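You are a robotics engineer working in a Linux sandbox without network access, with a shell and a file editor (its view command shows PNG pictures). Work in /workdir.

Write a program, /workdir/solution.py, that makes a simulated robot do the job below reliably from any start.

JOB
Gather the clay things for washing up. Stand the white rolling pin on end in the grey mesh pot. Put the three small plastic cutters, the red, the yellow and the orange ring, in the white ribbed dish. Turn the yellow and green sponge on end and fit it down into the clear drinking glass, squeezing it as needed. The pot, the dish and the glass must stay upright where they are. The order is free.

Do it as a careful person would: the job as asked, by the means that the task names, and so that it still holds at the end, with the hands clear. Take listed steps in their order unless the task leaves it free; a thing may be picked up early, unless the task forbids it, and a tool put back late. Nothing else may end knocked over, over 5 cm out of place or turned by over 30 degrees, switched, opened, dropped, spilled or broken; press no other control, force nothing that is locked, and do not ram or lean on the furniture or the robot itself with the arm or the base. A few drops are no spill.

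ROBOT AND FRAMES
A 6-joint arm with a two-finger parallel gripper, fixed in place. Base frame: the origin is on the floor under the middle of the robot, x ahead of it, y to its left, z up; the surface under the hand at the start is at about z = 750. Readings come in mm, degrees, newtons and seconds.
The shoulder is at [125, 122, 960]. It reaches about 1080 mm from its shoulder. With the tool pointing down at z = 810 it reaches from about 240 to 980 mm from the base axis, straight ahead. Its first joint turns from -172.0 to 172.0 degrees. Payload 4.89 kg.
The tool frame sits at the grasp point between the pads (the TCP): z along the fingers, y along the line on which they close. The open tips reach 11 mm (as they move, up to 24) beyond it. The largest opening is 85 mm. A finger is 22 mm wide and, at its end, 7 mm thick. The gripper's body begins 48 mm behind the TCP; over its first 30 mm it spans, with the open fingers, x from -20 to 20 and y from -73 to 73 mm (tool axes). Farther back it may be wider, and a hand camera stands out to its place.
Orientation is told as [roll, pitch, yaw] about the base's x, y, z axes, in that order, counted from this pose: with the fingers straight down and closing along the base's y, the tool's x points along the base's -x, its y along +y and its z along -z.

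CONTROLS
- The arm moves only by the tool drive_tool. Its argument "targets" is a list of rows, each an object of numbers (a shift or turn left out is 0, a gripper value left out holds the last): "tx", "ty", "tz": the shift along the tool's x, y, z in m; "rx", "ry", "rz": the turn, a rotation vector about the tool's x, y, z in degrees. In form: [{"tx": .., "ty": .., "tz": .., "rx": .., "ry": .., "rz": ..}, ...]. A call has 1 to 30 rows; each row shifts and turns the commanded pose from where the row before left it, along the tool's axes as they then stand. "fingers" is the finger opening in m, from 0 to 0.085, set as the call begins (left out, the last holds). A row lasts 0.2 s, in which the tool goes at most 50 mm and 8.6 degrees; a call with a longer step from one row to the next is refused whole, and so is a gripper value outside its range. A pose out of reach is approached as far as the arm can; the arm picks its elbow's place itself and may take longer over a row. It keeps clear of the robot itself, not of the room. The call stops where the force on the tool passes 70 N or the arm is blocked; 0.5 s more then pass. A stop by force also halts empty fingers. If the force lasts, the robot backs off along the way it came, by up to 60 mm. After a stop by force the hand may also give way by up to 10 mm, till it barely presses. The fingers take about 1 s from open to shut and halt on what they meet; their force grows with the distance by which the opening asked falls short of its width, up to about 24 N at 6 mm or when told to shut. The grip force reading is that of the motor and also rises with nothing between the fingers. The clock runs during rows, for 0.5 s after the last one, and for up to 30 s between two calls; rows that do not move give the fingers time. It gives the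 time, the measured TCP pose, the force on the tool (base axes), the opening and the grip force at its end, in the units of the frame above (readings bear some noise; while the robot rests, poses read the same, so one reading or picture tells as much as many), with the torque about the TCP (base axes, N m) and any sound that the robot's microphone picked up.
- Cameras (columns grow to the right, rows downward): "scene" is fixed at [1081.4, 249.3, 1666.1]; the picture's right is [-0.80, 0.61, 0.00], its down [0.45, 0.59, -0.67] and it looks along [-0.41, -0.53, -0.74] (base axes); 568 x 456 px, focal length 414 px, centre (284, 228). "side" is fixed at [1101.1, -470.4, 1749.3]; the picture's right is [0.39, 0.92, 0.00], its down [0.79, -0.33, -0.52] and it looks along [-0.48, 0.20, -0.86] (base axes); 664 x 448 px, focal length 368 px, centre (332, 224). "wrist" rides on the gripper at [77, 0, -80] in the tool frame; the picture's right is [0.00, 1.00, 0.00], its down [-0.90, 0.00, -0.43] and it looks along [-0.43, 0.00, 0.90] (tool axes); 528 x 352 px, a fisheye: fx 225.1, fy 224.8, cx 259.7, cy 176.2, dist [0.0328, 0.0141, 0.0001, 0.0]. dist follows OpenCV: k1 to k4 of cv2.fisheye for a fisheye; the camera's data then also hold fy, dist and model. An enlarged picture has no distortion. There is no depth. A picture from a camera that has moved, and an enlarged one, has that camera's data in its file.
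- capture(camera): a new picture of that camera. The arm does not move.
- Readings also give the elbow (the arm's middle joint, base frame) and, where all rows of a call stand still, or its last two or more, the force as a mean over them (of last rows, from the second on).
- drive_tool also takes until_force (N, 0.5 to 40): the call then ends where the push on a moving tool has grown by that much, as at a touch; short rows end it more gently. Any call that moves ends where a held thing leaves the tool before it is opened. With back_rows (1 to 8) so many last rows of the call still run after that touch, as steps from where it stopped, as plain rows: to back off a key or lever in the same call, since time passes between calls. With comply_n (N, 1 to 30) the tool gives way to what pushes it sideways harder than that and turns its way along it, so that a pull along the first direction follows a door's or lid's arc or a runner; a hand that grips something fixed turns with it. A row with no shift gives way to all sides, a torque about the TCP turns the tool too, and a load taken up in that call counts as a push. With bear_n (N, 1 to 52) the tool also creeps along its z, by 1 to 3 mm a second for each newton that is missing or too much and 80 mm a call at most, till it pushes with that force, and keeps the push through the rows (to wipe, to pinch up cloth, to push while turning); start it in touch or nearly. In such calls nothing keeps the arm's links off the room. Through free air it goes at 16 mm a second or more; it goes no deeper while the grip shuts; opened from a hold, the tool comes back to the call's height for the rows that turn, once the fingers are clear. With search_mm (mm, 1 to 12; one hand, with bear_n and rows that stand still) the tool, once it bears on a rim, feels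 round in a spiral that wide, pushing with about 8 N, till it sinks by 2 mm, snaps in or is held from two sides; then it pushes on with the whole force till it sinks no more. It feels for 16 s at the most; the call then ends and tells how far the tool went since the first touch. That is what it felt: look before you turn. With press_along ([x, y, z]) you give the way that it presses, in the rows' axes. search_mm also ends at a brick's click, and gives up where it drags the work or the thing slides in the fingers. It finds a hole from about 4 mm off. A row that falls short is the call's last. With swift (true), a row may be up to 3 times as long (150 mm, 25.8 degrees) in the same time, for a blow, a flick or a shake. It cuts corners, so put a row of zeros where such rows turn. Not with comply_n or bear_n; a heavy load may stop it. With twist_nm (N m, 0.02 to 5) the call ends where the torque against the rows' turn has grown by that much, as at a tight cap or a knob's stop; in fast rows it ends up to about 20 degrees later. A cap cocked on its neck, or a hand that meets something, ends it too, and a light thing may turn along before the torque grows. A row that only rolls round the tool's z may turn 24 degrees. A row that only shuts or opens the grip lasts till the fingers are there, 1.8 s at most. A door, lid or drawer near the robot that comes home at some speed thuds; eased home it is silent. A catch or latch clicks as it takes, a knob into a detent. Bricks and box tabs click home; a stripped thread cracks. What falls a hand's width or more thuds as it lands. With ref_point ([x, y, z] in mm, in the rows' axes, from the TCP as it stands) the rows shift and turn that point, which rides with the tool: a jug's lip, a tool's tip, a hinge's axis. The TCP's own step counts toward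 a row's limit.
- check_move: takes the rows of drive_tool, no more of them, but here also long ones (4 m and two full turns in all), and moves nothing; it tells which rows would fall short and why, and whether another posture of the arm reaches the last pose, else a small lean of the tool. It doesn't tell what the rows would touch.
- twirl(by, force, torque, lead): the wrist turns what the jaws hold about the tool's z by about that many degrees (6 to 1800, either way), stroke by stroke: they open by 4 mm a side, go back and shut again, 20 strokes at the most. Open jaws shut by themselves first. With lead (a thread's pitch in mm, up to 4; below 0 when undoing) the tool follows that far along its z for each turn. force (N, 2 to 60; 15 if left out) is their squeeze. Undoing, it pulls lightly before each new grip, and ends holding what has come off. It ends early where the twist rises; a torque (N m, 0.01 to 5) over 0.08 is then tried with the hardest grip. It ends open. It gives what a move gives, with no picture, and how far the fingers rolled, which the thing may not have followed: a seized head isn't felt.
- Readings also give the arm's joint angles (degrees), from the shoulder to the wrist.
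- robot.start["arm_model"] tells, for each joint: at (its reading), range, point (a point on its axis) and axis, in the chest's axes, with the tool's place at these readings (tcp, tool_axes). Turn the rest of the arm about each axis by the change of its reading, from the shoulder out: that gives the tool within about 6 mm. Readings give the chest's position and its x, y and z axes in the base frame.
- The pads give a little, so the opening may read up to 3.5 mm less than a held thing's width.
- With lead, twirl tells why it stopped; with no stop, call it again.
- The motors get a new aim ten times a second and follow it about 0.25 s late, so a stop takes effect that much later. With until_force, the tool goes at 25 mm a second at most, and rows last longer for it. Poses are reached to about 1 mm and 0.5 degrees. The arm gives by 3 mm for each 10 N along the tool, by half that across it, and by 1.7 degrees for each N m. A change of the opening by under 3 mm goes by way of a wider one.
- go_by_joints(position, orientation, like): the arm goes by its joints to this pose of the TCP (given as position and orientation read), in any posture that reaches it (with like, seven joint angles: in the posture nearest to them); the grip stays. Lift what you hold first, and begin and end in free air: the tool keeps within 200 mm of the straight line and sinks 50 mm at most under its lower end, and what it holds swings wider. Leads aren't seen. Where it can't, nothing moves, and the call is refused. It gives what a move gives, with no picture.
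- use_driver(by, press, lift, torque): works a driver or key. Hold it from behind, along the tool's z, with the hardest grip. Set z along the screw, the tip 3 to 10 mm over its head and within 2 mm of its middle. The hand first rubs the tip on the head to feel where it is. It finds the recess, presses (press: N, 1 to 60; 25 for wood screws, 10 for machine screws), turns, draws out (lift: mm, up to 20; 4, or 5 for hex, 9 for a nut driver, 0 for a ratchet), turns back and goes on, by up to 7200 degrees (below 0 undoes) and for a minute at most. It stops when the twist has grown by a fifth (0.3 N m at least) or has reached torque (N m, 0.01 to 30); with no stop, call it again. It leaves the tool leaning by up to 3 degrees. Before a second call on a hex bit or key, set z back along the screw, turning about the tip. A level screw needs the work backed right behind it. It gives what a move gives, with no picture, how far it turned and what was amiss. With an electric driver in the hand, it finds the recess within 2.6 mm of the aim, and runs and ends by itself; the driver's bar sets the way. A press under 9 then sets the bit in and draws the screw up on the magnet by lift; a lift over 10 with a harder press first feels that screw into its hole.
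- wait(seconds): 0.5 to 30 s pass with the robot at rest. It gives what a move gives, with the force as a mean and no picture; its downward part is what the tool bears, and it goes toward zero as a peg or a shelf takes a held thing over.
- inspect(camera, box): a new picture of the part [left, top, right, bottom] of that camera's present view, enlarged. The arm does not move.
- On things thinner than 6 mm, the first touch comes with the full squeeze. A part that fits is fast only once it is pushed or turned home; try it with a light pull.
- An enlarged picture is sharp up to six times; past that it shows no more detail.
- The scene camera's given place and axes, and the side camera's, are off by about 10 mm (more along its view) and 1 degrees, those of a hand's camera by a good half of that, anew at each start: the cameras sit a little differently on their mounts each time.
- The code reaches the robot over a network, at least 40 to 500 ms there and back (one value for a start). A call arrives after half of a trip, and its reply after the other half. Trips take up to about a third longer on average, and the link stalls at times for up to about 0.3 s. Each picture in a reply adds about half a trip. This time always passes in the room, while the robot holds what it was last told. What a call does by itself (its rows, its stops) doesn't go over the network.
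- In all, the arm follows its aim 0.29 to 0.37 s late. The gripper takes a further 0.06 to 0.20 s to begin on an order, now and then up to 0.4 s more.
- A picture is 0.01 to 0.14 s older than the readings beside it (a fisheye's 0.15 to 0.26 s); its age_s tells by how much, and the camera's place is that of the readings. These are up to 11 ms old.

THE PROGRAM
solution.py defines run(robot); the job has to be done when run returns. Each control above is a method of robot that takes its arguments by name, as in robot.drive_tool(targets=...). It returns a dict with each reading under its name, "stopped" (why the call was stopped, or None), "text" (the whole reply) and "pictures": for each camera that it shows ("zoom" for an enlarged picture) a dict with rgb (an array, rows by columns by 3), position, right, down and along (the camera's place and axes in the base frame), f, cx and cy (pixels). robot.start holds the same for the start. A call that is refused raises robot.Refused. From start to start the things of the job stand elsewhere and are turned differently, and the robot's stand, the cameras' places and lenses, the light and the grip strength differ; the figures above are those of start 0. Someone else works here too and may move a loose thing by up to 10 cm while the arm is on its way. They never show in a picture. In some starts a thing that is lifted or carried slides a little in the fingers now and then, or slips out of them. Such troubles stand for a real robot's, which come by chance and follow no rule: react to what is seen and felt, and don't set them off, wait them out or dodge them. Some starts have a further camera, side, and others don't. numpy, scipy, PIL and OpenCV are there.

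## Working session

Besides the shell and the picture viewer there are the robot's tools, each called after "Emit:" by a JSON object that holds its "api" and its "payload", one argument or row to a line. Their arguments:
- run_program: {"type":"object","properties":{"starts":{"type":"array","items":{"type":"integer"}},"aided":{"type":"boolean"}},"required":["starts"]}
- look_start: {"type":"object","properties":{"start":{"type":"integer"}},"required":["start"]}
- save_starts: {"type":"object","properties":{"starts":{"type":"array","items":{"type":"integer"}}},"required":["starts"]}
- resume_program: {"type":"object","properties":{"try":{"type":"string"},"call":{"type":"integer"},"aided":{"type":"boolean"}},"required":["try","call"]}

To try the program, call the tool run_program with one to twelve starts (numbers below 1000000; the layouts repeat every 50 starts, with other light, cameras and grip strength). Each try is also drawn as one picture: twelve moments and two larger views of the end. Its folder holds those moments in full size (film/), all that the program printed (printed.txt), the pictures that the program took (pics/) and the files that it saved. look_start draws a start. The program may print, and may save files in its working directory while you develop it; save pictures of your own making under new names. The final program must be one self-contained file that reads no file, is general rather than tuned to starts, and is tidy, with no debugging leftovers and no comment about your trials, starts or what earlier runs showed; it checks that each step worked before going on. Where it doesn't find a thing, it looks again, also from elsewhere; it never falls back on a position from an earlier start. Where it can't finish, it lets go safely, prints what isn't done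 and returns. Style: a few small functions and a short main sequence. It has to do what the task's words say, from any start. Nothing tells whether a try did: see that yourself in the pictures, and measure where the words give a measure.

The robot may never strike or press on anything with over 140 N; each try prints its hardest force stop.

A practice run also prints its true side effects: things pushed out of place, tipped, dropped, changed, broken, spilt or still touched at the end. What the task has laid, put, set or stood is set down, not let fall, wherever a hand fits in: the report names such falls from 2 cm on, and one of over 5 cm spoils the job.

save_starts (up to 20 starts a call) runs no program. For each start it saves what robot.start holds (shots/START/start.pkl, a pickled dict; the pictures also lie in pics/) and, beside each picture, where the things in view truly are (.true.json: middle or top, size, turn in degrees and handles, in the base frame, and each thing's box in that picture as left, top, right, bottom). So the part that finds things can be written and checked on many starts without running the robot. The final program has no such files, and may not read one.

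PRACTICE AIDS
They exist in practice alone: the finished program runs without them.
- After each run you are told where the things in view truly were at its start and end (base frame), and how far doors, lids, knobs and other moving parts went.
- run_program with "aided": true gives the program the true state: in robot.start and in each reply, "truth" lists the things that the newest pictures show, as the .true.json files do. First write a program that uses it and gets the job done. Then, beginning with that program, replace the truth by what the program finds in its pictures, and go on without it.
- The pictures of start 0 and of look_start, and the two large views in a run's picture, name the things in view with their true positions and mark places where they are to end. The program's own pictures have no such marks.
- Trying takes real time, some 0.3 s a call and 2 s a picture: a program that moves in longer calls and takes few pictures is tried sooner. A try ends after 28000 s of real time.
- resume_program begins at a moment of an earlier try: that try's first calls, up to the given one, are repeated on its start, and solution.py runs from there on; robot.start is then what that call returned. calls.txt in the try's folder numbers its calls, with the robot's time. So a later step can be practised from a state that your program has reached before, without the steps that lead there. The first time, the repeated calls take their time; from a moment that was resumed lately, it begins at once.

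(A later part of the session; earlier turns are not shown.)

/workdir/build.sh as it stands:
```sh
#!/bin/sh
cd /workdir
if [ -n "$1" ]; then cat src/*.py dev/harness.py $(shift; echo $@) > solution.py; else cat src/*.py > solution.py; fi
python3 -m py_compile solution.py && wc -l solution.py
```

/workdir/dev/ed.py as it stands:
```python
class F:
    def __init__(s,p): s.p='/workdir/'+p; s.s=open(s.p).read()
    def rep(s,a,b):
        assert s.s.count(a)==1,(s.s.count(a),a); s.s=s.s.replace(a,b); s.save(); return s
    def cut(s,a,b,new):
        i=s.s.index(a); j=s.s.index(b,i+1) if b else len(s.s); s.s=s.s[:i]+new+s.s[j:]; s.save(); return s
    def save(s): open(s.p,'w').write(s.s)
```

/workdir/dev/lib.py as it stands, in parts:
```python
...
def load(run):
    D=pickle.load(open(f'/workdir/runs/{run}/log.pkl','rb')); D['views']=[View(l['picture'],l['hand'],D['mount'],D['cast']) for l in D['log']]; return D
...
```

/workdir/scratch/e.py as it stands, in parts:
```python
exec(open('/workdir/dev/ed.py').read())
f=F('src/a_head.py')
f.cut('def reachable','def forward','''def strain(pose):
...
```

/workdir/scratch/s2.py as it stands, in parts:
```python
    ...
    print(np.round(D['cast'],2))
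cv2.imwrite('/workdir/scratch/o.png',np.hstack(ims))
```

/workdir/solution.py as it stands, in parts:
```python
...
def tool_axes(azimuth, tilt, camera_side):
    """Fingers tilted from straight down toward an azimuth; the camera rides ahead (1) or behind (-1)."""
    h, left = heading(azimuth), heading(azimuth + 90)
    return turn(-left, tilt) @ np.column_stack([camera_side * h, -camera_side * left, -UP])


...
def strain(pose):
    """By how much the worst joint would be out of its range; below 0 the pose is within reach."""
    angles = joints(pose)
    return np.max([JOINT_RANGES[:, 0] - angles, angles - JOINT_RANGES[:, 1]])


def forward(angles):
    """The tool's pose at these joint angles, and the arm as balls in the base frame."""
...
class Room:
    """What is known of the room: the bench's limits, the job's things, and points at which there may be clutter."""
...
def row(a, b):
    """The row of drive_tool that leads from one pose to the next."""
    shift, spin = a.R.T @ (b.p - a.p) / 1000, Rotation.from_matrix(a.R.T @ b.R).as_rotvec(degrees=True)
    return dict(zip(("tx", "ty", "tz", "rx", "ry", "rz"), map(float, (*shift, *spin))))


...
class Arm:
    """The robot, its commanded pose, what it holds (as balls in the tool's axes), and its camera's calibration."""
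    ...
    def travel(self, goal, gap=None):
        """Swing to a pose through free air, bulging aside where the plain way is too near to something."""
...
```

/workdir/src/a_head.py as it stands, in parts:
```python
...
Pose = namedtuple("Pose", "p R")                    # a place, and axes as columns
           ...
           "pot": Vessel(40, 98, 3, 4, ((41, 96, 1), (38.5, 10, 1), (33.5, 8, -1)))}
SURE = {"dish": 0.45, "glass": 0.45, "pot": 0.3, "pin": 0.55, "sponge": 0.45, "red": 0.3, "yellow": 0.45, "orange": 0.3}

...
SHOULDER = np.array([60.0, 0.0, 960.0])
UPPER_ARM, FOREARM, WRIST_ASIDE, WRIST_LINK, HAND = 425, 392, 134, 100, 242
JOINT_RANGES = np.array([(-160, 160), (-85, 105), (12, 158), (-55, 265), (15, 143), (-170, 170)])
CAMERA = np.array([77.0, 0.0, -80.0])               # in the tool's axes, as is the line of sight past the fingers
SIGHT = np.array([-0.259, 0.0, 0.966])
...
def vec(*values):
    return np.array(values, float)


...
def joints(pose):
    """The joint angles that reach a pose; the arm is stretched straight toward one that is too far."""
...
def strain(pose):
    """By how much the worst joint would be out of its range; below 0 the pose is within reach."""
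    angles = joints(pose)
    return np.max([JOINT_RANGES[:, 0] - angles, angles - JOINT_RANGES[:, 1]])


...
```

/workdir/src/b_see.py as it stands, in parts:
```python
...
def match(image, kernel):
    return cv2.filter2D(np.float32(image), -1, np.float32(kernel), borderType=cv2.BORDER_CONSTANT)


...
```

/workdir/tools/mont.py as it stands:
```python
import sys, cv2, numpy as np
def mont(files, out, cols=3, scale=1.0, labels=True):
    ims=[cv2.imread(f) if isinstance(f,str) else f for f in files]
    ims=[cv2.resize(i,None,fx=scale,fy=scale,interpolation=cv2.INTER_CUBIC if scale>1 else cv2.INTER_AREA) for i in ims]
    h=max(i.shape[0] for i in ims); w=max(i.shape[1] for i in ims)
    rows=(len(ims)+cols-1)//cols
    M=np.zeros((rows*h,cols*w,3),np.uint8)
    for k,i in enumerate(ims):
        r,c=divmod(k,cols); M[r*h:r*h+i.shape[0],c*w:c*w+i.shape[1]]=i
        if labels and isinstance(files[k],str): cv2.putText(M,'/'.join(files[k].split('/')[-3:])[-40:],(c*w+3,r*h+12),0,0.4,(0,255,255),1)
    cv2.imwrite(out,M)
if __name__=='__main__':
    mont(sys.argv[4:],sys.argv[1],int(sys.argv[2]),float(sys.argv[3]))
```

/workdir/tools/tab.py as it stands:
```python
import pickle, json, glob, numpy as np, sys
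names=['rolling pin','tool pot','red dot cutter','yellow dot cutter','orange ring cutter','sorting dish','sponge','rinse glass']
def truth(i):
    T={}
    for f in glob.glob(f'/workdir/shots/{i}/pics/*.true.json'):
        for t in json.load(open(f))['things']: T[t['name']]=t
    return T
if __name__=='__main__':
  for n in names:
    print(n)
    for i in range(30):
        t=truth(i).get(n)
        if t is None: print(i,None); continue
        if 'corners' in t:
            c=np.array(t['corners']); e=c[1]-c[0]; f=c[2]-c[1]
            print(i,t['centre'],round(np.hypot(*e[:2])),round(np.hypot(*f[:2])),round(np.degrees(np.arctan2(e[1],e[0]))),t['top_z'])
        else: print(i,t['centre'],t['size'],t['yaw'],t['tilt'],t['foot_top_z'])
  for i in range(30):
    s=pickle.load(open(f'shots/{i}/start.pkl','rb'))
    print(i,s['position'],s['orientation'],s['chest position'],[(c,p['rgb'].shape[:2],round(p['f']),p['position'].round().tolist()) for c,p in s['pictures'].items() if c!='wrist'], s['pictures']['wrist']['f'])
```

Emit:
{"api": "run_program", "payload": {
  "starts": [68,69,70],
  "aided": true
}}

```text
start 68: the program ran to its end; ended at 692 s after 298 calls; force stops 0; side effects: stylus was pushed out of place; roller was dropped, not set down; picture: runs/024_start68/film.png
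truly, at the start (base frame, mm): rolling pin middle [569.0, -509.0, 764.0], turned 41.0 degrees; tool pot middle [430.0, -510.0, 799.0], turned -90.0 degrees; red dot cutter middle [574.0, -343.0, 756.0], turned -90.0 degrees; sorting dish middle [932.0, -233.0, 773.0], turned 22.0 degrees; yellow dot cutter middle [580.0, -366.0, 756.0], turned -105.0 degrees; orange ring cutter middle [382.0, -447.0, 755.0], turned -12.0 degrees; sponge middle [710.0, 112.0, 766.0]; rinse glass middle [984.0, -23.0, 796.0], turned 65.0 degrees; daisy charm middle [421.0, -229.0, 758.0], turned -90.0 degrees; daisy charm middle [414.0, -212.0, 758.0], turned -90.0 degrees; two-flower charm middle [432.0, -214.0, 758.0], turned -150.0 degrees; daisy charm middle [405.0, -194.0, 758.0], turned -90.0 degrees; daisy charm middle [422.0, -195.0, 758.0], turned -90.0 degrees; two-flower charm middle [440.0, -198.0, 758.0], turned -60.0 degrees; daisy charm middle [399.0, -177.0, 758.0], turned -90.0 degrees; daisy charm middle [417.0, -178.0, 758.0], turned -90.0 degrees
truly, at the end (base frame, mm): rolling pin middle [523.0, -574.0, 764.0], turned 37.0 degrees; tool pot middle [430.0, -509.0, 799.0], turned -91.0 degrees; red dot cutter middle [946.0, -228.0, 764.0], turned -85.0 degrees; sorting dish middle [932.0, -233.0, 773.0], turned 22.0 degrees; yellow dot cutter middle [918.0, -232.0, 765.0], turned -90.0 degrees; orange ring cutter middle [932.0, -248.0, 763.0], turned 51.0 degrees; sponge middle [983.0, -25.0, 809.0]; rinse glass middle [984.0, -24.0, 796.0], turned 64.0 degrees; dark purple clay offcut middle [636.0, -303.0, 775.0]; crumpled violet clay lump middle [614.0, -198.0, 758.0]; pink clay lump middle [633.0, -182.0, 759.0]; ochre clay lump middle [571.0, -189.0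, 758.0]; oblong lilac clay lump middle [630.0, -223.0, 756.0]; pale pink clay pellet middle [611.0, -166.0, 754.0]; white clay strip middle [587.0, -213.0, 752.0]; white clay offcut middle [590.0, -242.0, 754.0]
truly, parts that move: dial turns from 0 (shut) to 355 (open) degrees: 0 at the start, 0 to 0 on the way, 0 at the end; UV lamp start key slides from 0 (shut) to 2 (open) mm: -0 at the start, -0 to -0 on the way, -0 at the end; UV lamp drawer slides from 0 (shut) to 85 (open) mm: 0 at the start, 0 to 0 on the way, 0 at the end; pliers handle turns from 0 (shut) to 14 (open) degrees: -0 at the start, -0 to -0 on the way, -0 at the end
trouble: the held thing left the tool
trouble: the held thing left the tool
trouble: the held thing left the tool
trouble: the held thing left the tool
trouble: the glass is not to be seen
trouble: the held thing left the tool
trouble: there is no room to get at the pin
trouble: there is no room to get at the pin
trouble: there is no room to get at the pin
trouble: there is no room to get at the pin
trouble: there is no room to get at the pin
not done: the pin is not in the pot

start 69: the program ran to its end; ended at 847 s after 424 calls; force stops 0; side effects: none; picture: runs/024_start69/film.png
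truly, at the start (base frame, mm): rolling pin middle [569.0, -509.0, 764.0], turned 41.0 degrees; tool pot middle [430.0, -510.0, 799.0], turned -90.0 degrees; red dot cutter middle [574.0, -343.0, 756.0], turned -90.0 degrees; sorting dish middle [966.0, -97.0, 773.0], turned 11.0 degrees; yellow dot cutter middle [581.0, -366.0, 756.0], turned -105.0 degrees; orange ring cutter middle [504.0, -397.0, 755.0], turned 67.0 degrees; sponge middle [731.0, 79.0, 766.0]; rinse glass middle [833.0, -174.0, 796.0], turned -179.0 degrees; clay scale tare button middle [504.0, 230.0, 769.0], slid to -0.0 (shut 0.0, open 2.0); sheeter thickness dial middle [540.0, 454.0, 855.0], turned to 0.0 degrees (shut 0.0, open 100.0); clay scale middle [590.0, 285.0, 759.0], turned -90.0 degrees
truly, at the end (base frame, mm): rolling pin middle [566.0, -518.0, 764.0], turned 44.0 degrees; tool pot middle [430.0, -510.0, 799.0], turned -90.0 degrees; red dot cutter middle [955.0, -88.0, 764.0], turned 64.0 degrees; sorting dish middle [966.0, -97.0, 773.0], turned 11.0 degrees; yellow dot cutter middle [981.0, -98.0, 765.0], turned -179.0 degrees; orange ring cutter middle [779.0, -339.0, 811.0], turned 95.0 degrees; sponge middle [833.0, -174.0, 809.0]; rinse glass middle [833.0, -174.0, 796.0], turned -179.0 degrees; dark purple clay offcut middle [636.0, -304.0, 775.0]; crumpled violet clay lump middle [614.0, -198.0, 758.0]; pink clay lump middle [633.0, -182.0, 759.0]; ochre clay lump middle [571.0, -189.0, 758.0]; oblong lilac clay lump middle [630.0, -222.0, 756.0]; plain black clay disc middle [534.0, -184.0, 758.0]; tan clay lump middle [607.0, -126.0, 757.0]; purple clay slab middle [576.0, -138.0, 755.0]
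truly, parts that move: clay scale tare button slides from 0 (shut) to 2 (open) mm: -0 at the start, -0 to -0 on the way, -0 at the end; sheeter thickness dial turns from 0 (shut) to 100 (open) degrees: 0 at the start, 0 to 0 on the way, 0 at the end; dial turns from 0 (shut) to 355 (open) degrees: 0 at the start, 0 to 0 on the way, 0 at the end; UV lamp start key slides from 0 (shut) to 2 (open) mm: -0 at the start, -0 to -0 on the way, -0 at the end; UV lamp drawer slides from 0 (shut) to 85 (open) mm: 0 at the start, 0 to 0 on the way, 0 at the end; pliers handle turns from 0 (shut) to 14 (open) degrees: -0 at the start, -0 to -0 on the way, -0 at the end
trouble: the held thing left the tool
trouble: the red lies askew between the fingers
trouble: the red lies askew between the fingers
trouble: the held thing left the tool
trouble: the fingers met something on the way to the yellow
trouble: the held thing left the tool
trouble: the way down to the orange was cut short
trouble: the way down to the orange was cut short
trouble: the held thing left the tool
trouble: the held thing left the tool
trouble: the pin lies askew between the fingers
trouble: the pin lies askew between the fingers
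trouble: the red lies askew between the fingers
trouble: the orange does not stay in view
trouble: the orange does not stay in view
trouble: the orange does not stay in view
trouble: the pin lies askew between the fingers
trouble: the pin lies askew between the fingers
trouble: the pin lies askew between the fingers
not done: the orange is not in the dish
not done: the pin is not in the pot

start 70: the program ran to its end; ended at 670 s after 292 calls; force stops 0; side effects: needle tool was pushed out of place; stylus was pushed out of place; roller was dropped, not set down; cutter orange was dropped, not set down; picture: runs/024_start70/film.png
truly, at the start (base frame, mm): rolling pin middle [519.0, -409.0, 764.0], turned 41.0 degrees; tool pot middle [358.0, -398.0, 799.0], turned -77.0 degrees; red dot cutter middle [524.0, -243.0, 756.0], turned -90.0 degrees; sorting dish middle [957.0, -293.0, 773.0], turned 143.0 degrees; yellow dot cutter middle [531.0, -266.0, 756.0], turned -105.0 degrees; orange ring cutter middle [336.0, -284.0, 755.0], turned -171.0 degrees; sponge middle [683.0, 195.0, 766.0]; rinse glass middle [873.0, 3.0, 796.0], turned 75.0 degrees; dark purple clay offcut middle [586.0, -203.0, 775.0]; crumpled violet clay lump middle [564.0, -98.0, 758.0]; pink clay lump middle [583.0, -82.0, 759.0]; ochre clay lump middle [521.0, -89.0, 758.0]; oblong lilac clay lump middle [580.0, -122.0, 756.0]; tan clay lump middle [557.0, -26.0, 757.0]; purple clay slab middle [526.0, -38.0, 755.0]; plain black clay disc middle [456.0, -81.0, 758.0]
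truly, at the end (base frame, mm): rolling pin middle [333.0, -380.0, 866.0], turned -168.0 degrees; tool pot middle [332.0, -378.0, 799.0], turned -86.0 degrees; red dot cutter middle [968.0, -301.0, 764.0], turned -161.0 degrees; sorting dish middle [957.0, -293.0, 773.0], turned 143.0 degrees; yellow dot cutter middle [948.0, -294.0, 764.0], turned -86.0 degrees; orange ring cutter middle [984.0, -283.0, 763.0], turned -102.0 degrees; sponge middle [873.0, 4.0, 809.0]; rinse glass middle [873.0, 3.0, 796.0], turned 75.0 degrees; resin jar lid middle [715.0, -250.0, 801.0], turned -98.0 degrees; dark purple clay offcut middle [587.0, -200.0, 775.0]; wrapped purple clay block middle [592.0, -208.0, 760.0], turned -88.0 degrees; resin jar middle [715.0, -250.0, 776.0], turned -98.0 degrees; oblong lilac clay lump middle [580.0, -122.0, 756.0]; white baked pendant middle [674.0, -166.0, 752.0], turned -110.0 degrees; crumpled violet clay lump middle [564.0, -98.0, 758.0]; pink clay lump middle [583.0, -82.0, 759.0]
truly, parts that move: dial turns from 0 (shut) to 355 (open) degrees: 0 at the start, 0 to 0 on the way, 0 at the end; UV lamp start key slides from 0 (shut) to 2 (open) mm: -0 at the start, -0 to -0 on the way, -0 at the end; UV lamp drawer slides from 0 (shut) to 85 (open) mm: 0 at the start, 0 to 0 on the way, 0 at the end; pliers handle turns from 0 (shut) to 14 (open) degrees: -0 at the start, -0 to -0 on the way, -0 at the end
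trouble: the held thing left the tool
trouble: the held thing left the tool
trouble: the held thing left the tool
trouble: the held thing left the tool
trouble: stopped in row 10: the held thing left the tool; the commanded pose is now the measured one
trouble: the held thing left the tool
trouble: the pot is not to be seen
trouble: a row fell short
```

```bash
cd /workdir && f() { grep -v "capture\|inspect\|inhand" runs/$1/log.txt | grep -B$3 -A$4 -m1 "$2" | sed 's/Pose(\[[^]]*\] z\[[^]]*\] x\[[^]]*\])\]$/../; s/cpu[0-9.]* //; s/ y0 None//g' | cut -c1-165; echo ------; }; f 024_start68 "DROP sponge" 1 40 | grep -v "^[0-9]" ; f 024_start70 "stopped in row 10: the held" 8 8;  f 024_start70 "DROP pin" 0 75 | grep -v "^[0-9].*[0-9] *$"
```

```text
      truth sponge [952.0, -10.0, 919.0] None None 971.0
  !! DROP sponge 16 23
      truth sponge [907.0, 37.0, 783.0] None None 815.0
  !! line_up ['glass'] the held thing left the tool
  >> is_held sponge = False 
  >> glance glass = [Find(0.63 [985.5 -22.5 842. ]) Find(0.14 [ 972. -180.  842.]) Find(0.14 [825.  -82.5 842. ])] 
  >> spot glass = True Find(0.63 [985.5 -22.5 842. ])
  >> showing sponge = 0.00 
  >> is_in sponge = False 
  >> glance sponge = [Find(0.69 [907.3  36.4 780. ] y137 [90 32 60]) Find(0.52 [917.8  25.9 795. ] y140 [60 32 90]) Find(0.38 [905.8  39.4 766. ] y158 [90 60 32])] 
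  >> glance sponge = [Find(0.71 [906.3  36.9 780. ] y137 [90 32 60]) Find(0.55 [915.3  29.4 795. ] y140 [60 32 90]) Find(0.40 [907.8  35.4 766. ] y158 [90 60 32])] 
  >> spot sponge = True Find(0.71 [906.3  36.9 780. ] y137 [90 32 60])
  >> plan_grasp sponge = [Pose([890.2  51.9 780. ] z[ 0.31 -0.29 -0.91] x[ 0.67 -0.62  0.42]) 48 Pose([19.9  0.  18.3] z[-0.42  0.    0.91] x[ 0.91 -0.    0.42])] 
  >> draw_nearer = None 
  >> plan_grasp sponge = [Pose([890.2  51.9 780. ] z[ 0.31 -0.29 -0.91] x[ 0.67 -0.62  0.42]) 48 Pose([19.9  0.  18.3] z[-0.42  0.    0.91] x[ 0.91 -0.    0.42])] 
  >> glance sponge = [Find(0.76 [906.8  35.9 780. ] y137 [90 32 60]) Find(0.56 [900.8  40.4 795. ] y135 [60 32 90]) Find(0.40 [905.3  37.4 766. ] y119 [90 60 32])] 
  >> stays sponge = True 
  >> glance sponge = [Find(0.70 [906.8  35.9 780. ] y140 [90 32 60]) Find(0.49 [909.8  31.4 795. ] y148 [60 32 90]) Find(0.43 [908.3  23.9 766. ] y140 [90 60 32])] 
  >> stays sponge = True 
  >> line_up sponge = [Pose([890.2  51.9 780. ] z[ 0.31 -0.29 -0.91] x[ 0.67 -0.62  0.42]) 48 Pose([19.9  0.  18.3] z[-0.42  0.    0.91] x[ 0.91 -0.    0.42])] 
  >> lower = 0.36 
      truth sponge [908.0, 36.0, 906.0] None None 939.0
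  >> is_held sponge = True 
  >> plan_release sponge = [Pose([981.4 -29.6 870.8] z[ 0.45  0.78 -0.42] x[-0.21 -0.37 -0.91]) 70 Pose([19.9  0.  18.3] z[-0.42  0.    0.91] x[ 0.91 -0.    0.42])] 
      truth sponge [981.0, -32.0, 929.0] None None 978.0
  >> glance glass = [Find(0.58 [984.5 -23.5 842. ]) Find(0.19 [1028. -136.  842.]) Find(0.17 [1017.5  -92.5  842. ])] 
  >> stays glass = True 
      truth sponge [981.0, -31.0, 875.0] None None 924.0
------
161 t322.8 rows1 {'fingers': 0.067} [843.0, 35.3, 947.7] [12, -37, -40] F [0.4, -0.2, 1.2] gap 67.8 0.0   
      truth sponge [851.0, 40.0, 891.0] None None 940.0
162 t325.3 rows1 {'fingers': 0.016} [842.7, 35.5, 948.0] [12, -37, -41] F [0.2, -0.2, 1.4] gap 16.3 3.9   
      truth sponge [855.0, 40.0, 886.0] None None 934.0
  !! line_up ['glass'] the held thing left the tool
163 t326.3 rows1  [842.7, 35.9, 956.8] [12, -37, -41] F [0.1, 0.3, 0.8] gap 16.0 3.4   
      truth sponge [857.0, 39.0, 892.0] None None 942.0
  >> is_held sponge = False 
165 t329.3 rows16  [882.6, -13.1, 930.0] [14, -8, -63] F [0.6, -1.8, -0.4] gap 18.3 1.1 stopped in row 10: the held thing left the tool; the commanded pose is  
      truth sponge [892.0, 109.0, 783.0] None None 815.0
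  !! spot ['glass'] stopped in row 10: the held thing left the tool; the commanded pose is now the measured one
  !! is_in ['sponge'] stopped in row 10: the held thing left the tool; the commanded pose is now the measured one
166 t331.9 rows9  [854.4, -17.6, 942.8] [0, 15, -90] F [-0.6, 0.4, 0.6] gap 15.8 0.0   
  >> glance sponge = [Find(0.70 [892.8 109.4 780. ] y54 [90 32 60]) Find(0.52 [885.3  95.9 795. ] y58 [60 32 90]) Find(0.38 [892.8 110.9 766. ] y72 [90 60 32])] 
168 t337.3 rows4  [891.5, 58.3, 943.4] [0, 15, -90] F [0.4, 0.8, 0.3] gap 15.8 0.1   
  >> glance sponge = [Find(0.72 [893.3 108.4 780. ] y54 [90 32 60]) Find(0.54 [887.3 100.9 795. ] y56 [60 32 90]) Find(0.39 [890.3 105.4 766. ] y72 [90 60 32])] 
  >> spot sponge = True Find(0.72 [893.3 108.4 780. ] y54 [90 32 60])
------
  !! DROP pin 13 24
      truth rolling pin [526.0, -421.0, 772.0] -1.0 112 [746.0, 798.0]
      truth tool pot [332.0, -378.0, 799.0] -86.0 0 [750.0, 848.0]
      truth rolling pin [525.0, -272.0, 764.0] 0.0 159 [746.0, 782.0]
  !! line_up ['pot'] the held thing left the tool
  >> is_held pin = False 
  >> glance pot = [Find(0.29 [ 332.5 -377.   848. ]) Find(0.11 [ 461.5 -416.   848. ])] 
  >> spot pot = False Find(0.48 [ 359. -397.  848.])
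  >> showing pin = 681.54 
  >> is_in pin = False 
  >> glance pin = [Find(0.74 [ 522.5 -269.3  764. ] y178 [225  28  28]) Find(0.57 [ 432.5 -200.3  764. ] y2 [225  28  28])] 
  >> glance pin = [Find(0.81 [ 520.5 -271.3  764. ] y0 [225  28  28]) Find(0.38 [ 550.5 -136.3  764. ] y101 [225  28  28])] 
  >> spot pin = True Find(0.81 [ 520.5 -271.3  764. ] y0 [225  28  28])
  >> plan_grasp pin = [Pose([ 535.5 -271.3  776.7] z[-0.64  0.   -0.77] x[-0.77  0.    0.64]) 39 Pose([ 3.3 -0.  19.3] z[-0.64  0.    0.77] x[ 0.77 -0.    0.64])] 
  >> glance pin = [Find(0.78 [ 518.5 -271.8  764. ] y0 [225  28  28]) Find(0.36 [ 352.  -106.8  764. ] y94 [225  28  28])] 
  >> stays pin = True 
  >> glance pin = [Find(0.54 [ 517.  -270.3  764. ] y0 [225  28  28]) Find(0.37 [ 358.  -153.3  764. ] y92 [225  28  28])] 
  >> stays pin = True 
  >> line_up pin = [Pose([ 535.5 -271.3  776.7] z[-0.64  0.   -0.77] x[-0.77  0.    0.64]) 39 Pose([ 3.3 -0.  19.3] z[-0.64  0.    0.77] x[ 0.77 -0.    0.64])] 
  >> lower = -0.22 
      truth rolling pin [525.0, -272.0, 894.0] 0.0 160 [877.0, 912.0]
  >> is_held pin = True 
  >> plan_release pin = [Pose([ 346.3 -397.   881.5] z[ 0.77 -0.   -0.64] x[-0.64  0.   -0.77]) 46 Pose([ 3.3 -0.  19.3] z[-0.64  0.    0.77] x[ 0.77 -0.    0.64])] 
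      truth rolling pin [360.0, -398.0, 998.0] -62.0 90 [885.0, 1110.0]
  >> glance pot = [Find(0.36 [ 331.  -378.5  848. ]) Find(0.18 [ 337.  -336.5  848. ]) Find(0.15 [ 337. -452.  848.])] 
  >> stays pot = False 
      truth rolling pin [362.0, -398.0, 961.0] 0.0 136 [875.0, 1047.0]
  >> glance pot = [Find(0.33 [ 334.  -378.5  848. ])] 
      truth rolling pin [336.0, -379.0, 960.0] 0.0 136 [874.0, 1046.0]
  >> glance pot = [Find(0.26 [ 333. -378.  848.]) Find(0.19 [ 373.5 -364.5  848. ])] 
  >> spot pot = False Find(0.33 [ 334.  -378.5  848. ])
      truth rolling pin [600.0, -199.0, 1103.0] 0.0 136 [1017.0, 1189.0]
  >> colour_cast = [ 0. -0.] 
      truth rolling pin [532.0, 136.0, 1016.0] -90.0 148 [953.0, 1079.0]
      truth rolling pin [866.0, 304.0, 1005.0] -61.0 123 [902.0, 1107.0]
      truth rolling pin [756.0, -109.0, 1017.0] -30.0 148 [953.0, 1080.0]
      truth rolling pin [872.0, -52.0, 1006.0] 0.0 123 [904.0, 1108.0]
      truth rolling pin [920.0, -290.0, 1017.0] 120.0 148 [954.0, 1080.0]
      truth rolling pin [719.0, -321.0, 1018.0] 60.0 148 [954.0, 1081.0]
      truth rolling pin [413.0, -356.0, 1017.0] 90.0 148 [954.0, 1080.0]
      truth rolling pin [458.0, -92.0, 1018.0] 60.0 148 [954.0, 1081.0]
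  >> calibrate = [ 7.5  1.2 -4.7 -0.4  0.4 -0.5] 
  >> find_bench = [309 1161 -549] 
      truth rolling pin [412.0, -332.0, 912.0] 30.0 158 [875.0, 949.0]
  >> glance pot = [Find(0.22 [ 333. -380.  848.]) Find(0.20 [ 321. -413.  848.]) Find(0.19 [ 397.5 -317.   848. ])] 
  >> spot pot = False Find(0.21 [ 331. -379.  848.])
  !! line_up ['pot'] the pot is not to be seen
  >> is_held pin = True 
      truth rolling pin [525.0, -272.0, 894.0] 0.0 160 [877.0, 912.0]
      truth rolling pin [526.0, -272.0, 776.0] 0.0 160 [758.0, 794.0]
265 t604.8 rows4 {'until_force': 3} [536.8, -271.7, 776.8] [0, 40, 0] F [0.6, 0.2, 0.1] gap 27.6 25.7 stopped in row 4: the force on the tool changed by as much as w
------
```

```bash
cd /workdir && f() { grep -v "capture\|inspect\|inhand" runs/$1/log.txt | grep -B$3 -A$4 -m1 "$2" | sed 's/Pose(\[[^]]*\] z\[[^]]*\] x\[[^]]*\])\]$/../; s/cpu[0-9.]* //; s/ y0 None//g' | cut -c1-175; echo ------; }; f 024_start68 "stays glass = False" 3 7 ; f 024_start70 "SHORT" 5 6;  f 024_start69 "pin lies askew" 6 0; f 024_start69 "red lies askew" 12 0;  f 024_start69 "fingers met" 4 0; grep -n "askew" runs/024_start69/log.txt | cut -c1-60 | tr '\n' ' '
```

```text
188 t416.6 rows7 {'until_force': 5} [981.5, -30.5, 897.9] [1, -65, 60] F [1.2, 1.3, -0.1] gap 18.2 13.3   
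      truth sponge [981.0, -31.0, 875.0] None None 924.0
  >> glance glass = [Find(0.26 [986.   -8.5 842. ]) Find(0.23 [846.5 -62.5 842. ]) Find(0.20 [989.  41. 842.])] 
  >> stays glass = False 
190 t418.9 rows4  [982.5, -29.2, 950.1] [0, -65, 60] F [-0.8, -0.1, 0.1] gap 18.2 14.0   
      truth sponge [982.0, -30.0, 927.0] None None 976.0
191 t424.2 rows21  [959.0, 24.5, 942.7] [0, 15, 120] F [0.7, 0.0, 0.4] gap 18.2 13.9   
      truth sponge [971.0, 5.0, 940.0] None None 979.0
  >> glance glass = [Find(0.20 [ 944. -178.  842.]) Find(0.19 [980.  -29.5 842. ]) Find(0.18 [1122.5 -158.5  842. ])] 
  >> spot glass = False Find(0.63 [985.5 -22.5 842. ])
193 t430.9 rows25  [601.1, -200.8, 1121.5] [0, 0, 0] F [1.3, 0.5, -0.2] gap 18.2 13.7   
------
285 t653.2 rows28 {'until_force': 2.5} [319.9, -377.9, 878.9] [0, -60, -10] F [0.1, -0.2, 0.9] gap 27.6 25.1 stopped in row 23: the force on the tool changed by as much as was
      truth rolling pin [334.0, -380.0, 866.0] -53.0 90 [754.0, 979.0]
  >> lower = -2.59 
  >> is_held pin = True 
286 t654.5 rows1 {'fingers': 0.046} [319.9, -377.9, 878.9] [0, -60, -10] F [-0.4, -0.8, -0.8] gap 45.8 0.0   
287 t655.7 rows5  [307.9, -375.8, 886.1] [0, -60, -9] F [0.3, -0.6, -0.8] gap 45.8 0.1  SHORT 
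288 t657.1 rows3  [307.9, -375.1, 921.8] [0, -60, -9] F [-0.2, -0.3, -0.2] gap 45.8 0.1   
289 t663.9 rows27  [331.4, -276.8, 921.3] [0, 30, 90] F [0.1, 0.5, -0.7] gap 45.8 0.0   
  >> glance pot = [Find(0.40 [ 333.  -378.5  848. ])] 
  >> spot pot = True Find(0.40 [ 333.  -378.5  848. ])
  >> showing pin = 1750.66 
  >> is_in pin = True 
------
------
------
------
```

```bash
cd /workdir && grep -v "capture\|inspect\|inhand" runs/024_start69/log.txt | grep -A1 ">> lower\|truth red\|truth rolling\|truth yellow\|spot red\|spot yellow" | grep "fingers': 0.0}\|truth red\|truth rolling\|spot red\|spot yellow\|truth yel\|lower = [4-9]" | sed 's/cpu[0-9.]* //' | cut -c1-130 | head -52; grep -v "capture\|inspect\|inhand" runs/024_start70/log.txt | grep -B12 "SHORT" | grep "plan_rel"; python3 - <<'E'
exec(open('/workdir/dev/lib.py').read())
R=Rotation.from_euler('xyz',[0,-60,-10],degrees=True).as_matrix()*(-1,1,-1)
for p in ((319.9,-377.9,878.9),(307.9,-375.8,886.1),vec(319.9,-377.9,878.9)-70*R[:,2]): print(np.round(joints(Pose(vec(*p),R))), np.round(vec(*p)-242*R[:,2]))
E
sed -n 287,288p runs/024_start70/calls.txt | cut -c1-900
```

```text
      truth rolling pin [569.0, -509.0, 764.0] 41.0 0 [750.0, 778.0]
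      truth red dot cutter [574.0, -343.0, 756.0] -90.0 0 [750.0, 763.0]
      truth yellow dot cutter [581.0, -366.0, 756.0] -105.0 90 [750.0, 763.0]
  >> spot red = True Find(0.68 [ 574. -343.  757.] y90 [18.5 14.5 13. ])
35 t85.8 rows1 {'fingers': 0.0} [574.4, -345.1, 776.4] [0, 0, 90] F [-0.8, 0.7, 0.3] gap 13.0 40.0   
      truth red dot cutter [574.0, -343.0, 886.0] -90.0 0 [880.0, 893.0]
      truth red dot cutter [711.0, -330.0, 903.0] -73.0 2 [896.0, 909.0]
      truth red dot cutter [663.0, -426.0, 756.0] -60.0 86 [745.0, 767.0]
39 t94.6 rows1 {'fingers': 0.0} [711.2, -331.3, 923.2] [-1, 2, 107] F [-0.4, 0.8, 0.4] gap 0.2 32.0   
  >> spot red = True Find(0.94 [ 662.5 -426.7  757. ] y120 [17.9 14.4 13. ])
      truth rolling pin [572.0, -512.0, 764.0] 44.0 48 [744.0, 783.0]
57 t123.8 rows1 {'fingers': 0.0} [663.1, -427.5, 776.6] [0, 0, 30] F [0.6, 0.2, 1.2] gap 17.9 39.6   
      truth rolling pin [561.0, -501.0, 764.0] 45.0 9 [748.0, 780.0]
  >> spot red = True Find(0.94 [ 663.6 -427.2  757. ] y115 [18.1 14.4 13. ])
74 t161.6 rows1 {'fingers': 0.0} [664.0, -427.1, 776.3] [0, 0, -155] F [-0.3, -0.1, 0.3] gap 18.2 39.9   
  >> spot yellow = True Find(0.97 [ 580.4 -366.4  757. ] y160 [15.4 14.6 13. ])
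90 t189.5 rows1 {'fingers': 0.0} [579.5, -366.4, 776.9] [0, 0, 160] F [0.1, -0.6, 0.3] gap 13.4 39.7   
      truth yellow dot cutter [583.0, -365.0, 887.0] -160.0 90 [881.0, 894.0]
      truth yellow dot cutter [781.0, -318.0, 901.0] 172.0 90 [894.0, 908.0]
      truth yellow dot cutter [696.0, -286.0, 757.0] 161.0 90 [747.0, 767.0]
94 t200.6 rows1 {'fingers': 0.0} [780.1, -317.2, 921.3] [0, 3, 168] F [-0.3, -0.4, 0.3] gap 0.2 32.3   
  >> spot yellow = True Find(0.97 [ 695.  -286.6  757. ] y65 [15.3 14.4 13. ])
  >> spot yellow = True Find(0.97 [ 695.3 -286.8  757. ] y65 [15.3 14.4 13. ])
126 t250.1 rows1 {'fingers': 0.0} [695.8, -287.1, 779.1] [0, 0, 155] F [0.3, -0.1, 2.0] gap 13.3 39.7   
      truth yellow dot cutter [694.0, -287.0, 887.0] 155.0 90 [877.0, 896.0]
      truth yellow dot cutter [980.0, -98.0, 885.0] -180.0 89 [875.0, 895.0]
      truth yellow dot cutter [980.0, -98.0, 790.0] -180.0 89 [780.0, 800.0]
      truth yellow dot cutter [980.0, -98.0, 765.0] -180.0 89 [755.0, 776.0]
148 t289.5 rows1 {'fingers': 0.0} [504.2, -398.5, 776.8] [0, 0, -180] F [-1.1, -0.4, 0.9] gap 17.1 39.9   
233 t482.3 rows1 {'fingers': 0.0} [572.1, -488.6, 776.5] [0, 40, 45] F [-0.6, -0.4, -0.2] gap 27.2 39.6   
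      truth rolling pin [561.0, -500.0, 893.0] 45.0 15 [876.0, 911.0]
      truth rolling pin [551.0, -504.0, 905.0] 42.0 18 [881.0, 929.0]
      truth rolling pin [574.0, -528.0, 764.0] 42.0 131 [744.0, 783.0]
237 t489.6 rows1 {'fingers': 0.0} [562.9, -492.1, 918.4] [-3, 37, 40] F [0.2, 0.6, 0.9] gap 0.2 31.6   
250 t523.4 rows1 {'fingers': 0.0} [588.8, -518.8, 777.3] [0, 40, 43] F [0.2, -0.4, 2.3] gap 33.1 40.0   
263 t557.3 rows1 {'fingers': 0.0} [586.3, -516.5, 776.3] [0, 50, 43] F [-0.7, -0.5, 1.7] gap 33.3 39.3   
  >> spot red = True Find(0.95 [ 663.5 -426.8  757. ] y120 [17.7 14.3 13. ])
278 t581.6 rows1 {'fingers': 0.0} [663.5, -425.4, 775.6] [0, 0, 45] F [0.5, 0.0, 0.8] gap 17.5 39.5   
  >> spot red = True Find(0.94 [ 663.7 -427.1  757. ] y120 [18.2 14.4 13. ])
294 t610.1 rows1 {'fingers': 0.0} [667.7, -424.9, 777.5] [0, 12, 30] F [0.0, -0.2, 0.5] gap 13.6 39.6   
      truth red dot cutter [663.0, -427.0, 888.0] -41.0 85 [877.0, 899.0]
      truth red dot cutter [954.0, -89.0, 887.0] 47.0 94 [876.0, 898.0]
      truth red dot cutter [954.0, -90.0, 789.0] 47.0 94 [778.0, 800.0]
      truth red dot cutter [954.0, -90.0, 766.0] 47.0 94 [756.0, 777.0]
  >> lower = 4.11 
392 t769.0 rows1 {'fingers': 0.0} [583.8, -513.8, 778.1] [0, 30, 43] F [-0.3, -1.6, 1.3] gap 33.1 39.3   
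405 t802.2 rows1 {'fingers': 0.0} [582.5, -512.4, 777.4] [0, 40, 43] F [-0.1, -0.4, 1.3] gap 33.3 40.1   
418 t835.6 rows1 {'fingers': 0.0} [580.0, -509.7, 775.9] [0, 50, 43] F [0.1, -0.4, 0.5] gap 33.3 39.5   
[-104.   11.  148.  152.   30.  -98.] [ 114. -342. 1000.]
[-106.    7.  148.  145.   31. -102.] [ 102. -339. 1007.]
[-115.   -4.  146.  118.   33. -118.] [  54. -331. 1035.]
287 655.7 s drive_tool
288 657.1 s drive_tool
```

```bash
cd /workdir && cat > dev/probe_self.py <<'E'

import pickle,re
def run(robot):
    arm=Arm(robot,Room()); arm.travel(Pose(vec(450,-300,1050),tool_axes(-30,0,-1))); rng=np.random.default_rng(1); out=[]
    R=Rotation.from_euler('xyz',[0,-60,-10],degrees=True).as_matrix()*(-1,1,-1)
    poses=[Pose(vec(319.9,-377.9,878.9),R),Pose(vec(319.9,-377.9,878.9)-70*R[:,2],R)]
    while len(poses)<500:
        p=Pose(vec(rng.uniform(230,620),rng.uniform(-600,-150),rng.uniform(770,1020)),tool_axes(rng.uniform(0,360),rng.uniform(0,66),rng.choice([-1,1])))
        if strain(p)<0 and (joints(p)[2]>125 or rng.random()<0.1): poses.append(p)
    for p in poses:
        a,b=joints(arm.pose),joints(p); Q=[a+t*(b-a) for t in np.linspace(0,1,21)]; P=[forward(q)[0] for q in Q]
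        r=robot.check_move(targets=[row(x,y) for x,y in zip(P,P[1:])]); out.append((Q,r['text']))
    pickle.dump(out,open('self.pkl','wb')); print(out[0][1][:500]); print(out[1][1][:500])
E
cat src/*.py dev/probe_self.py > solution.py
```

```text
(no output)
```

Emit:
{"api": "run_program", "payload": {
  "starts": [3],
  "aided": true
}}

```text
start 3: the program ran to its end; ended at 118 s after 501 calls; force stops 0; side effects: none; picture: runs/025_start3/film.png
truly, at the start (base frame, mm): rolling pin middle [569.0, -409.0, 764.0], turned 41.0 degrees; tool pot middle [417.0, -424.0, 799.0], turned -3.0 degrees; red dot cutter middle [574.0, -243.0, 756.0], turned -90.0 degrees; sorting dish middle [998.0, -240.0, 773.0], turned -90.0 degrees; yellow dot cutter middle [581.0, -266.0, 756.0], turned -105.0 degrees; orange ring cutter middle [426.0, -350.0, 755.0], turned -62.0 degrees; sponge middle [733.0, 131.0, 766.0]; rinse glass middle [886.0, -38.0, 796.0], turned 115.0 degrees; large white clay block middle [577.0, 18.0, 762.0]; small white clay block middle [561.0, -3.0, 756.0]; plain black clay disc middle [524.0, -38.0, 758.0]; tan clay lump middle [607.0, -26.0, 757.0]; plain black clay disc middle [506.0, -20.0, 758.0]; purple clay slab middle [576.0, -38.0, 755.0]; plain black clay disc middle [511.0, -34.0, 758.0]; small clear tub middle [621.0, 5.0, 758.0], turned -125.0 degrees
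truly, at the end (base frame, mm): rolling pin middle [569.0, -409.0, 764.0], turned 41.0 degrees; tool pot middle [417.0, -424.0, 799.0], turned -3.0 degrees; red dot cutter middle [574.0, -243.0, 756.0], turned -90.0 degrees; sorting dish middle [998.0, -240.0, 773.0], turned -90.0 degrees; yellow dot cutter middle [581.0, -266.0, 756.0], turned -105.0 degrees; orange ring cutter middle [426.0, -350.0, 755.0], turned -62.0 degrees; sponge middle [733.0, 131.0, 766.0]; rinse glass middle [886.0, -38.0, 796.0], turned 115.0 degrees; oval steel scraper middle [445.0, -301.0, 752.0], turned 8.0 degrees; black clay patty middle [446.0, -257.0, 753.0]; daisy charm middle [421.0, -129.0, 758.0], turned -90.0 degrees; dark purple clay offcut middle [636.0, -203.0, 775.0]; two-flower charm middle [432.0, -114.0, 758.0], turned -150.0 degrees; daisy charm middle [414.0, -112.0, 758.0], turned -90.0 degrees; baking tile middle [464.0, -111.0, 753.0], turned -90.0 degrees; ball stylus middle [570.0, -453.0, 755.0], turned 41.0 degrees
every row is in reach
would fall short: row 18, 19, 20 (row 18: the arm would meet the robot's body; short by 9.0 mm and 4.0 degrees; no clear posture reaches the last pose from here; it does with the tool turned by [-7.0, 1.0, -13.0] degrees about the base axes)
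```

```bash
cd /workdir && ./build.sh dev; cat > scratch/s11.py <<'E'
exec(open('/workdir/dev/lib.py').read())
import re
np.set_printoptions(suppress=True,linewidth=160)
O=pickle.load(open('/workdir/runs/025_start3/self.pkl','rb')); good=[];bad=[]
for Q,t in O:
    m=re.search(r'\(row (\d+): ([^;]*)',t)
    if m: bad.append((Q[int(m[1])],m[2])); good+=Q[:int(m[1])]
    else: good+=Q
print(len(bad),len(good))
def feat(q):
    p,b=forward(q); w=b[-1,:3]; e=b[6,:3]; 
    return np.round([np.hypot(*(e-SHOULDER)[:2]),np.hypot(*(w-SHOULDER)[:2]),e[2],w[2],*e[:2],*w[:2]])
for q,r in bad[:14]: print(np.round(q),feat(q),r[:40])
G=np.array([feat(q) for q in good]);B=np.array([feat(q) for q,_ in bad]); GQ=np.array(good)
print('good min',G.min(0),GQ.max(0).round()); print('bad max',B.max(0))
import matplotlib; matplotlib.use('Agg'); import matplotlib.pyplot as plt
BQ=np.array([q for q,_ in bad]); fig,ax=plt.subplots(1,3,figsize=(13,4.2))
ax[0].plot(GQ[:,0],GQ[:,1],'g.',ms=2);ax[0].plot(BQ[:,0],BQ[:,1],'r.');ax[1].plot(GQ[:,2],GQ[:,3],'g.',ms=2);ax[1].plot(BQ[:,2],BQ[:,3],'r.');ax[2].plot(G[:,4],G[:,5],'g.',ms=2);ax[2].plot(B[:,4],B[:,5],'r.');plt.tight_layout();plt.savefig('/workdir/scratch/o.png',dpi=80)
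E
python3 scratch/s11.py
```

```text
1050 solution.py
15 10472
[-109.   -4.  142.  116.   39. -109.] [ 234.  353. 1093. 1056.  -15. -221.   82. -352.] the arm would meet the robot's body
[-110.   21.  140.  104.   62.   14.] [ 281.  362.  988.  905.  -37. -264.   70. -362.] the arm would meet the robot's body
[-110.   -7.  138.   96.   47. -135.] [ 246.  355. 1126. 1069.  -23. -232.   76. -355.] the arm would meet the robot's body
[-48.  53. 145. 252.  84.  -5.] [ 219.  308.  841.  922.  205. -164.  344. -119.] the arm would meet the robot's body
[-66.  49. 147. 209.  25. -76.] [ 211.  337.  863.  885.  147. -193.  309. -226.] the arm would meet the robot's body
[ -52.   54.  144.  253.  117. -156.] [ 224.  312.  835.  917.  198. -176.  339. -139.] the arm would meet the robot's body
[-110.    3.  141.  104.   53.   24.] [ 251.  354. 1069. 1004.  -25. -237.   76. -354.] the arm would meet the robot's body
[-130.  -46.  145.   58.   51. -139.] [  83.  208. 1196. 1131.    7.  -64.   62. -208.] the arm would meet the robot's body
[-82.  49. 141. 236.  52. 149.] [ 251.  348.  852.  923.   94. -249.  236. -300.] the arm would meet the robot's body
[ -75.   52.  137.  247.  107. -169.] [ 272.  352.  835.  919.  128. -263.  272. -281.] the arm would meet the robot's body
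[-79.  49. 143. 222.  38. -50.] [ 237.  351.  854.  902.  105. -233.  253. -294.] the arm would meet the robot's body
[-107.    5.  143.  171.   33.  110.] [ 246.  363. 1049. 1088.  -12. -235.   89. -362.] the arm would meet the robot's body
[-108.   -6.  134.   66.   70.   10.] [ 264.  339. 1142. 1054.  -24. -251.   89. -338.] the arm would meet the robot's body
[-110.   -3.  130.   76.   56.   25.] [ 289.  378. 1149. 1072.  -37. -272.   67. -378.] the arm would meet the robot's body
good min [  81.  219.  805.  890.  -26. -668.   68. -717.] [-19.  61. 158. 255. 143. 170.]
bad max [ 289.  378. 1196. 1131.  205.  -64.  344. -119.]Traceback (most recent call last):
  File "/workdir/scratch/s11.py", line 16, in <module>
    import matplotlib; matplotlib.use('Agg'); import matplotlib.pyplot as plt
    ^^^^^^^^^^^^^^^^^
ModuleNotFoundError: No module named 'matplotlib'
```

```bash
cd /workdir && python3 - <<'E'
s=open('scratch/s11.py').read().split('import matplotlib')[0].replace('for q,r in bad[:14]: print','if 0: print').replace("print('good min'","0 and print('good min'").replace("; print('bad max',B.max(0))","")
exec(s)
BQ=np.array([q for q,_ in bad]); print('good base',np.sort(GQ[:,0])[:12].round(),'good sum',np.sort(GQ[:,1]+GQ[:,2])[::-1][[0,1,2,5,10,20,40,80]].round()); print('bad',np.c_[BQ[:,0],BQ[:,1]+BQ[:,2]].round().tolist())
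import glob,re
Q=[]
for f in glob.glob('/workdir/runs/02[0-3]*/log.txt'):
    for l in open(f):
        m=re.match(r'\d+ t.*?(\[[-\d., ]+\]) (\[[-\d., ]+\])',l)
        if m: Q.append(joints(Pose(vec(*eval(m[1])),Rotation.from_euler('xyz',eval(m[2]),degrees=True).as_matrix()*(-1,1,-1))))
Q=np.array(Q); print('runs: base',np.sort(Q[:,0])[[0,3,10,30,60]].round(),'sum',np.sort(Q[:,1]+Q[:,2])[::-1][[0,3,10,30]].round())
E
python3 - <<'E'
exec(open('/workdir/dev/ed.py').read())
f=F('src/a_head.py')
f.rep('JOINT_RANGES = np.array([(-160, 160),','JOINT_RANGES = np.array([(-103, 103),')
f.rep('''CAMERA = np''','''MOST_FOLDED = 185                                   # shoulder plus elbow, beyond which the forearm nears the robot's stand
CAMERA = np''')
f.rep('''    return np.max([JOINT_RANGES[:, 0] - angles, angles - JOINT_RANGES[:, 1]])''','''    return max(*(JOINT_RANGES[:, 0] - angles), *(angles - JOINT_RANGES[:, 1]), angles[1] + angles[2] - MOST_FOLDED)''')
f.rep('"pot": 0.3, "pin"','"pot": 0.25, "pin"')
E
OMP_NUM_THREADS=1 timeout 560 python3 scratch/cover.py 60
```

```text
15 10472
good base [-126. -122. -118. -114. -110. -107. -107. -107. -106. -106. -106. -106.] good sum [201. 200. 197. 195. 193. 189. 183. 176.]
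bad [[-109.0, 138.0], [-110.0, 160.0], [-110.0, 131.0], [-48.0, 198.0], [-66.0, 196.0], [-52.0, 198.0], [-110.0, 144.0], [-130.0, 99.0], [-82.0, 190.0], [-75.0, 189.0], [-79.0, 193.0], [-107.0, 148.0], [-108.0, 128.0], [-110.0, 127.0], [-77.0, 196.0]]
runs: base [-107.  -99.  -94.  -90.  -85.] sum [168. 162. 159. 154.]
bad 0 drag 21 ring [-2, 0, 0, 1, 1, 1, 1, 1, 2, 2, 2, 3, 3, 4, 4, 4, 4, 5, 5, 5, 5, 5, 6, 6, 6, 6, 6, 6, 6, 6, 7, 7, 7, 7, 7, 7, 7, 8, 8, 8, 8, 8, 9, 9, 10, 12, 12, 12, 13, 14, 17, 19, 22, 28, 28, 28, 29, 32, 35, 37]
```

```bash
cd /workdir && grep -n "MOST_FOLDED\|JOINT_RANGES =\|^SURE" src/*.py && grep -n "arm.load\|self.load\|\.grasps" src/*.py && sed -n 1,70p src/d_job.py && tail -3 solution.py | cut -c1-100
```

```text
src/a_head.py:29:SURE = {"dish": 0.45, "glass": 0.45, "pot": 0.25, "pin": 0.55, "sponge": 0.45, "red": 0.3, "yellow": 0.45, "orange": 0.3}
src/a_head.py:42:JOINT_RANGES = np.array([(-103, 103), (-85, 105), (12, 158), (-55, 265), (15, 143), (-170, 170)])
src/a_head.py:43:MOST_FOLDED = 185                                   # shoulder plus elbow, beyond which the forearm nears the robot's stand
src/a_head.py:107:    return max(*(JOINT_RANGES[:, 0] - angles), *(angles - JOINT_RANGES[:, 1]), angles[1] + angles[2] - MOST_FOLDED)
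src/c_arm.py:98:        self.pose, self.load, self.grasps = self.measured(), (), []
src/c_arm.py:110:        return hand_balls(self.gap, self.load)
src/c_arm.py:162:        balls = hand_balls(max(self.gap, gap or 0), self.load)
src/c_arm.py:182:        hand = placed(np.vstack([finger_balls(self.gap), *self.load]), self.measured())
src/d_job.py:157:        tried = sum(np.linalg.norm(move.pose.p - p) < 8 and np.trace(move.pose.R.T @ axes) > 2.98 for (p, axes), _, _ in arm.grasps)
src/d_job.py:195:    arm.travel(hover(move.pose, hand_balls(move.gap, arm.load)), None if len(arm.load) else move.gap)
src/d_job.py:248:    arm.grasps.append(grasp)
src/d_job.py:257:    arm.load = load_balls(name, grasp.hold)
src/d_job.py:265:    x, y, _ = arm.pose.p + arm.pose.R @ arm.grasps[-1].hold.p
src/d_job.py:268:    arm.load = ()
src/d_job.py:274:    note_let_go(arm, name, np.max(placed(arm.load, arm.pose)[:, 2:].sum(axis=1)) - TABLE)
src/d_job.py:282:    hold = arm.grasps[-1].hold
src/d_job.py:305:    if len(arm.load) and is_held(arm, name):
src/d_job.py:306:        grasp = arm.grasps[-1]
src/d_job.py:310:    elif len(arm.load):
# ---------------------------------------------------------------- looking for things

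def survey(arm, shift=0):
    """Photograph the whole bench, calibrate the camera, map the clutter, and guess where the job's things are."""
    room = arm.room
    arm.park()
    view = arm.view()
    arm.cast = arm.cast + colour_cast(view)
    if not room.guesses:
        room.bench = find_bench([View(view.picture, view.hand, arm.mount, arm.cast)])
    views = []
    for x, y, bearing, slant in SURVEY:
        arm.face(vec(x + shift, room.bench[2] + y + shift, TABLE), 380, bearing, slant)
        views.append(arm.view())
    arm.mount = calibrate([View(view.picture, view.hand, np.zeros(6), arm.cast) for view in views], (250, 1200, *room.bench[2:]))
    views = [View(view.picture, view.hand, arm.mount, arm.cast) for view in views]
    room.start_map(views)
    for name in SURE:
        finds = find(name, views, Grid(room.bench, 4 if name in ("pin", "sponge") else 2))
        room.guesses[name] = [guess for guess in finds if guess.score > SURE[name] / 2 and room.allows(name, guess.at)]
        if name not in room.things and room.guesses[name]:
            room.note(name, room.guesses[name].pop(0))


def glance(arm, name, near):
    """The likely places of a thing around a place, as seen from where the hand is."""
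    finds = find(name, [arm.view()], Grid.around(near, 230 if name == "pin" else 160, 1.5))
    return [thing for thing in finds if arm.room.allows(name, thing.at)]


def spot(arm, name, near):
    """Look at a thing from straight above, following it if it is not where expected; notes it and tells if it was seen."""
    for _ in range(3):
        arm.face(vec(*near[:2], TABLE), 390 if name == "pin" else 290)
        finds = glance(arm, name, near)
        if name in CUTTERS and finds:
            finds = find(name, [arm.view(finds[0].at)], Grid.around(finds[0].at, 30, 0.5))
        if not finds or finds[0].score < SURE[name]:
            return False
        arm.room.note(name, finds[0])
        if np.linalg.norm((finds[0].at - near)[:2]) < 15:
            break
        near = finds[0].at
    return True


def locate(arm, name):
    """Find a thing: where it was last, at the other likely places, and then after a new survey."""
    room = arm.room
    for afresh in (False, True):
        if afresh:
            room.things.pop(name, None)
            survey(arm, shift=np.random.uniform(0, 50))
        if any(spot(arm, name, guess.at) for guess in [room.things.get(name), *room.guesses[name]] if guess):
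            return
    raise Trouble(f"the {name} is not to be seen")


def stays(arm, name):
    """Whether a thing still shows best at its noted place; a cutter that is hidden from here is taken to be there."""
    known = arm.room.things[name].at
    finds = glance(arm, name, known)
    best = finds[0].score if finds else 0
    there = any(np.linalg.norm(at - known) < (22 if name == "pin" else 10) and score > 0.8 * best for score, at, *_ in finds)
    return there or (name in CUTTERS and best < SURE[name])


def showing(view, name, vessel):
    """The area of the thing's colour that is seen inside its vessel."""
    shape = VESSELS[GOALS[name]]
    except Exception: traceback.print_exc(); say(traceback.format_exc())
    a=STATE.get('arm')
    if a: pickle.dump(dict(log=LOG,truth=TRUTH,mount=a.mount,cast=a.cast,bench=a.room.bench,things={
```

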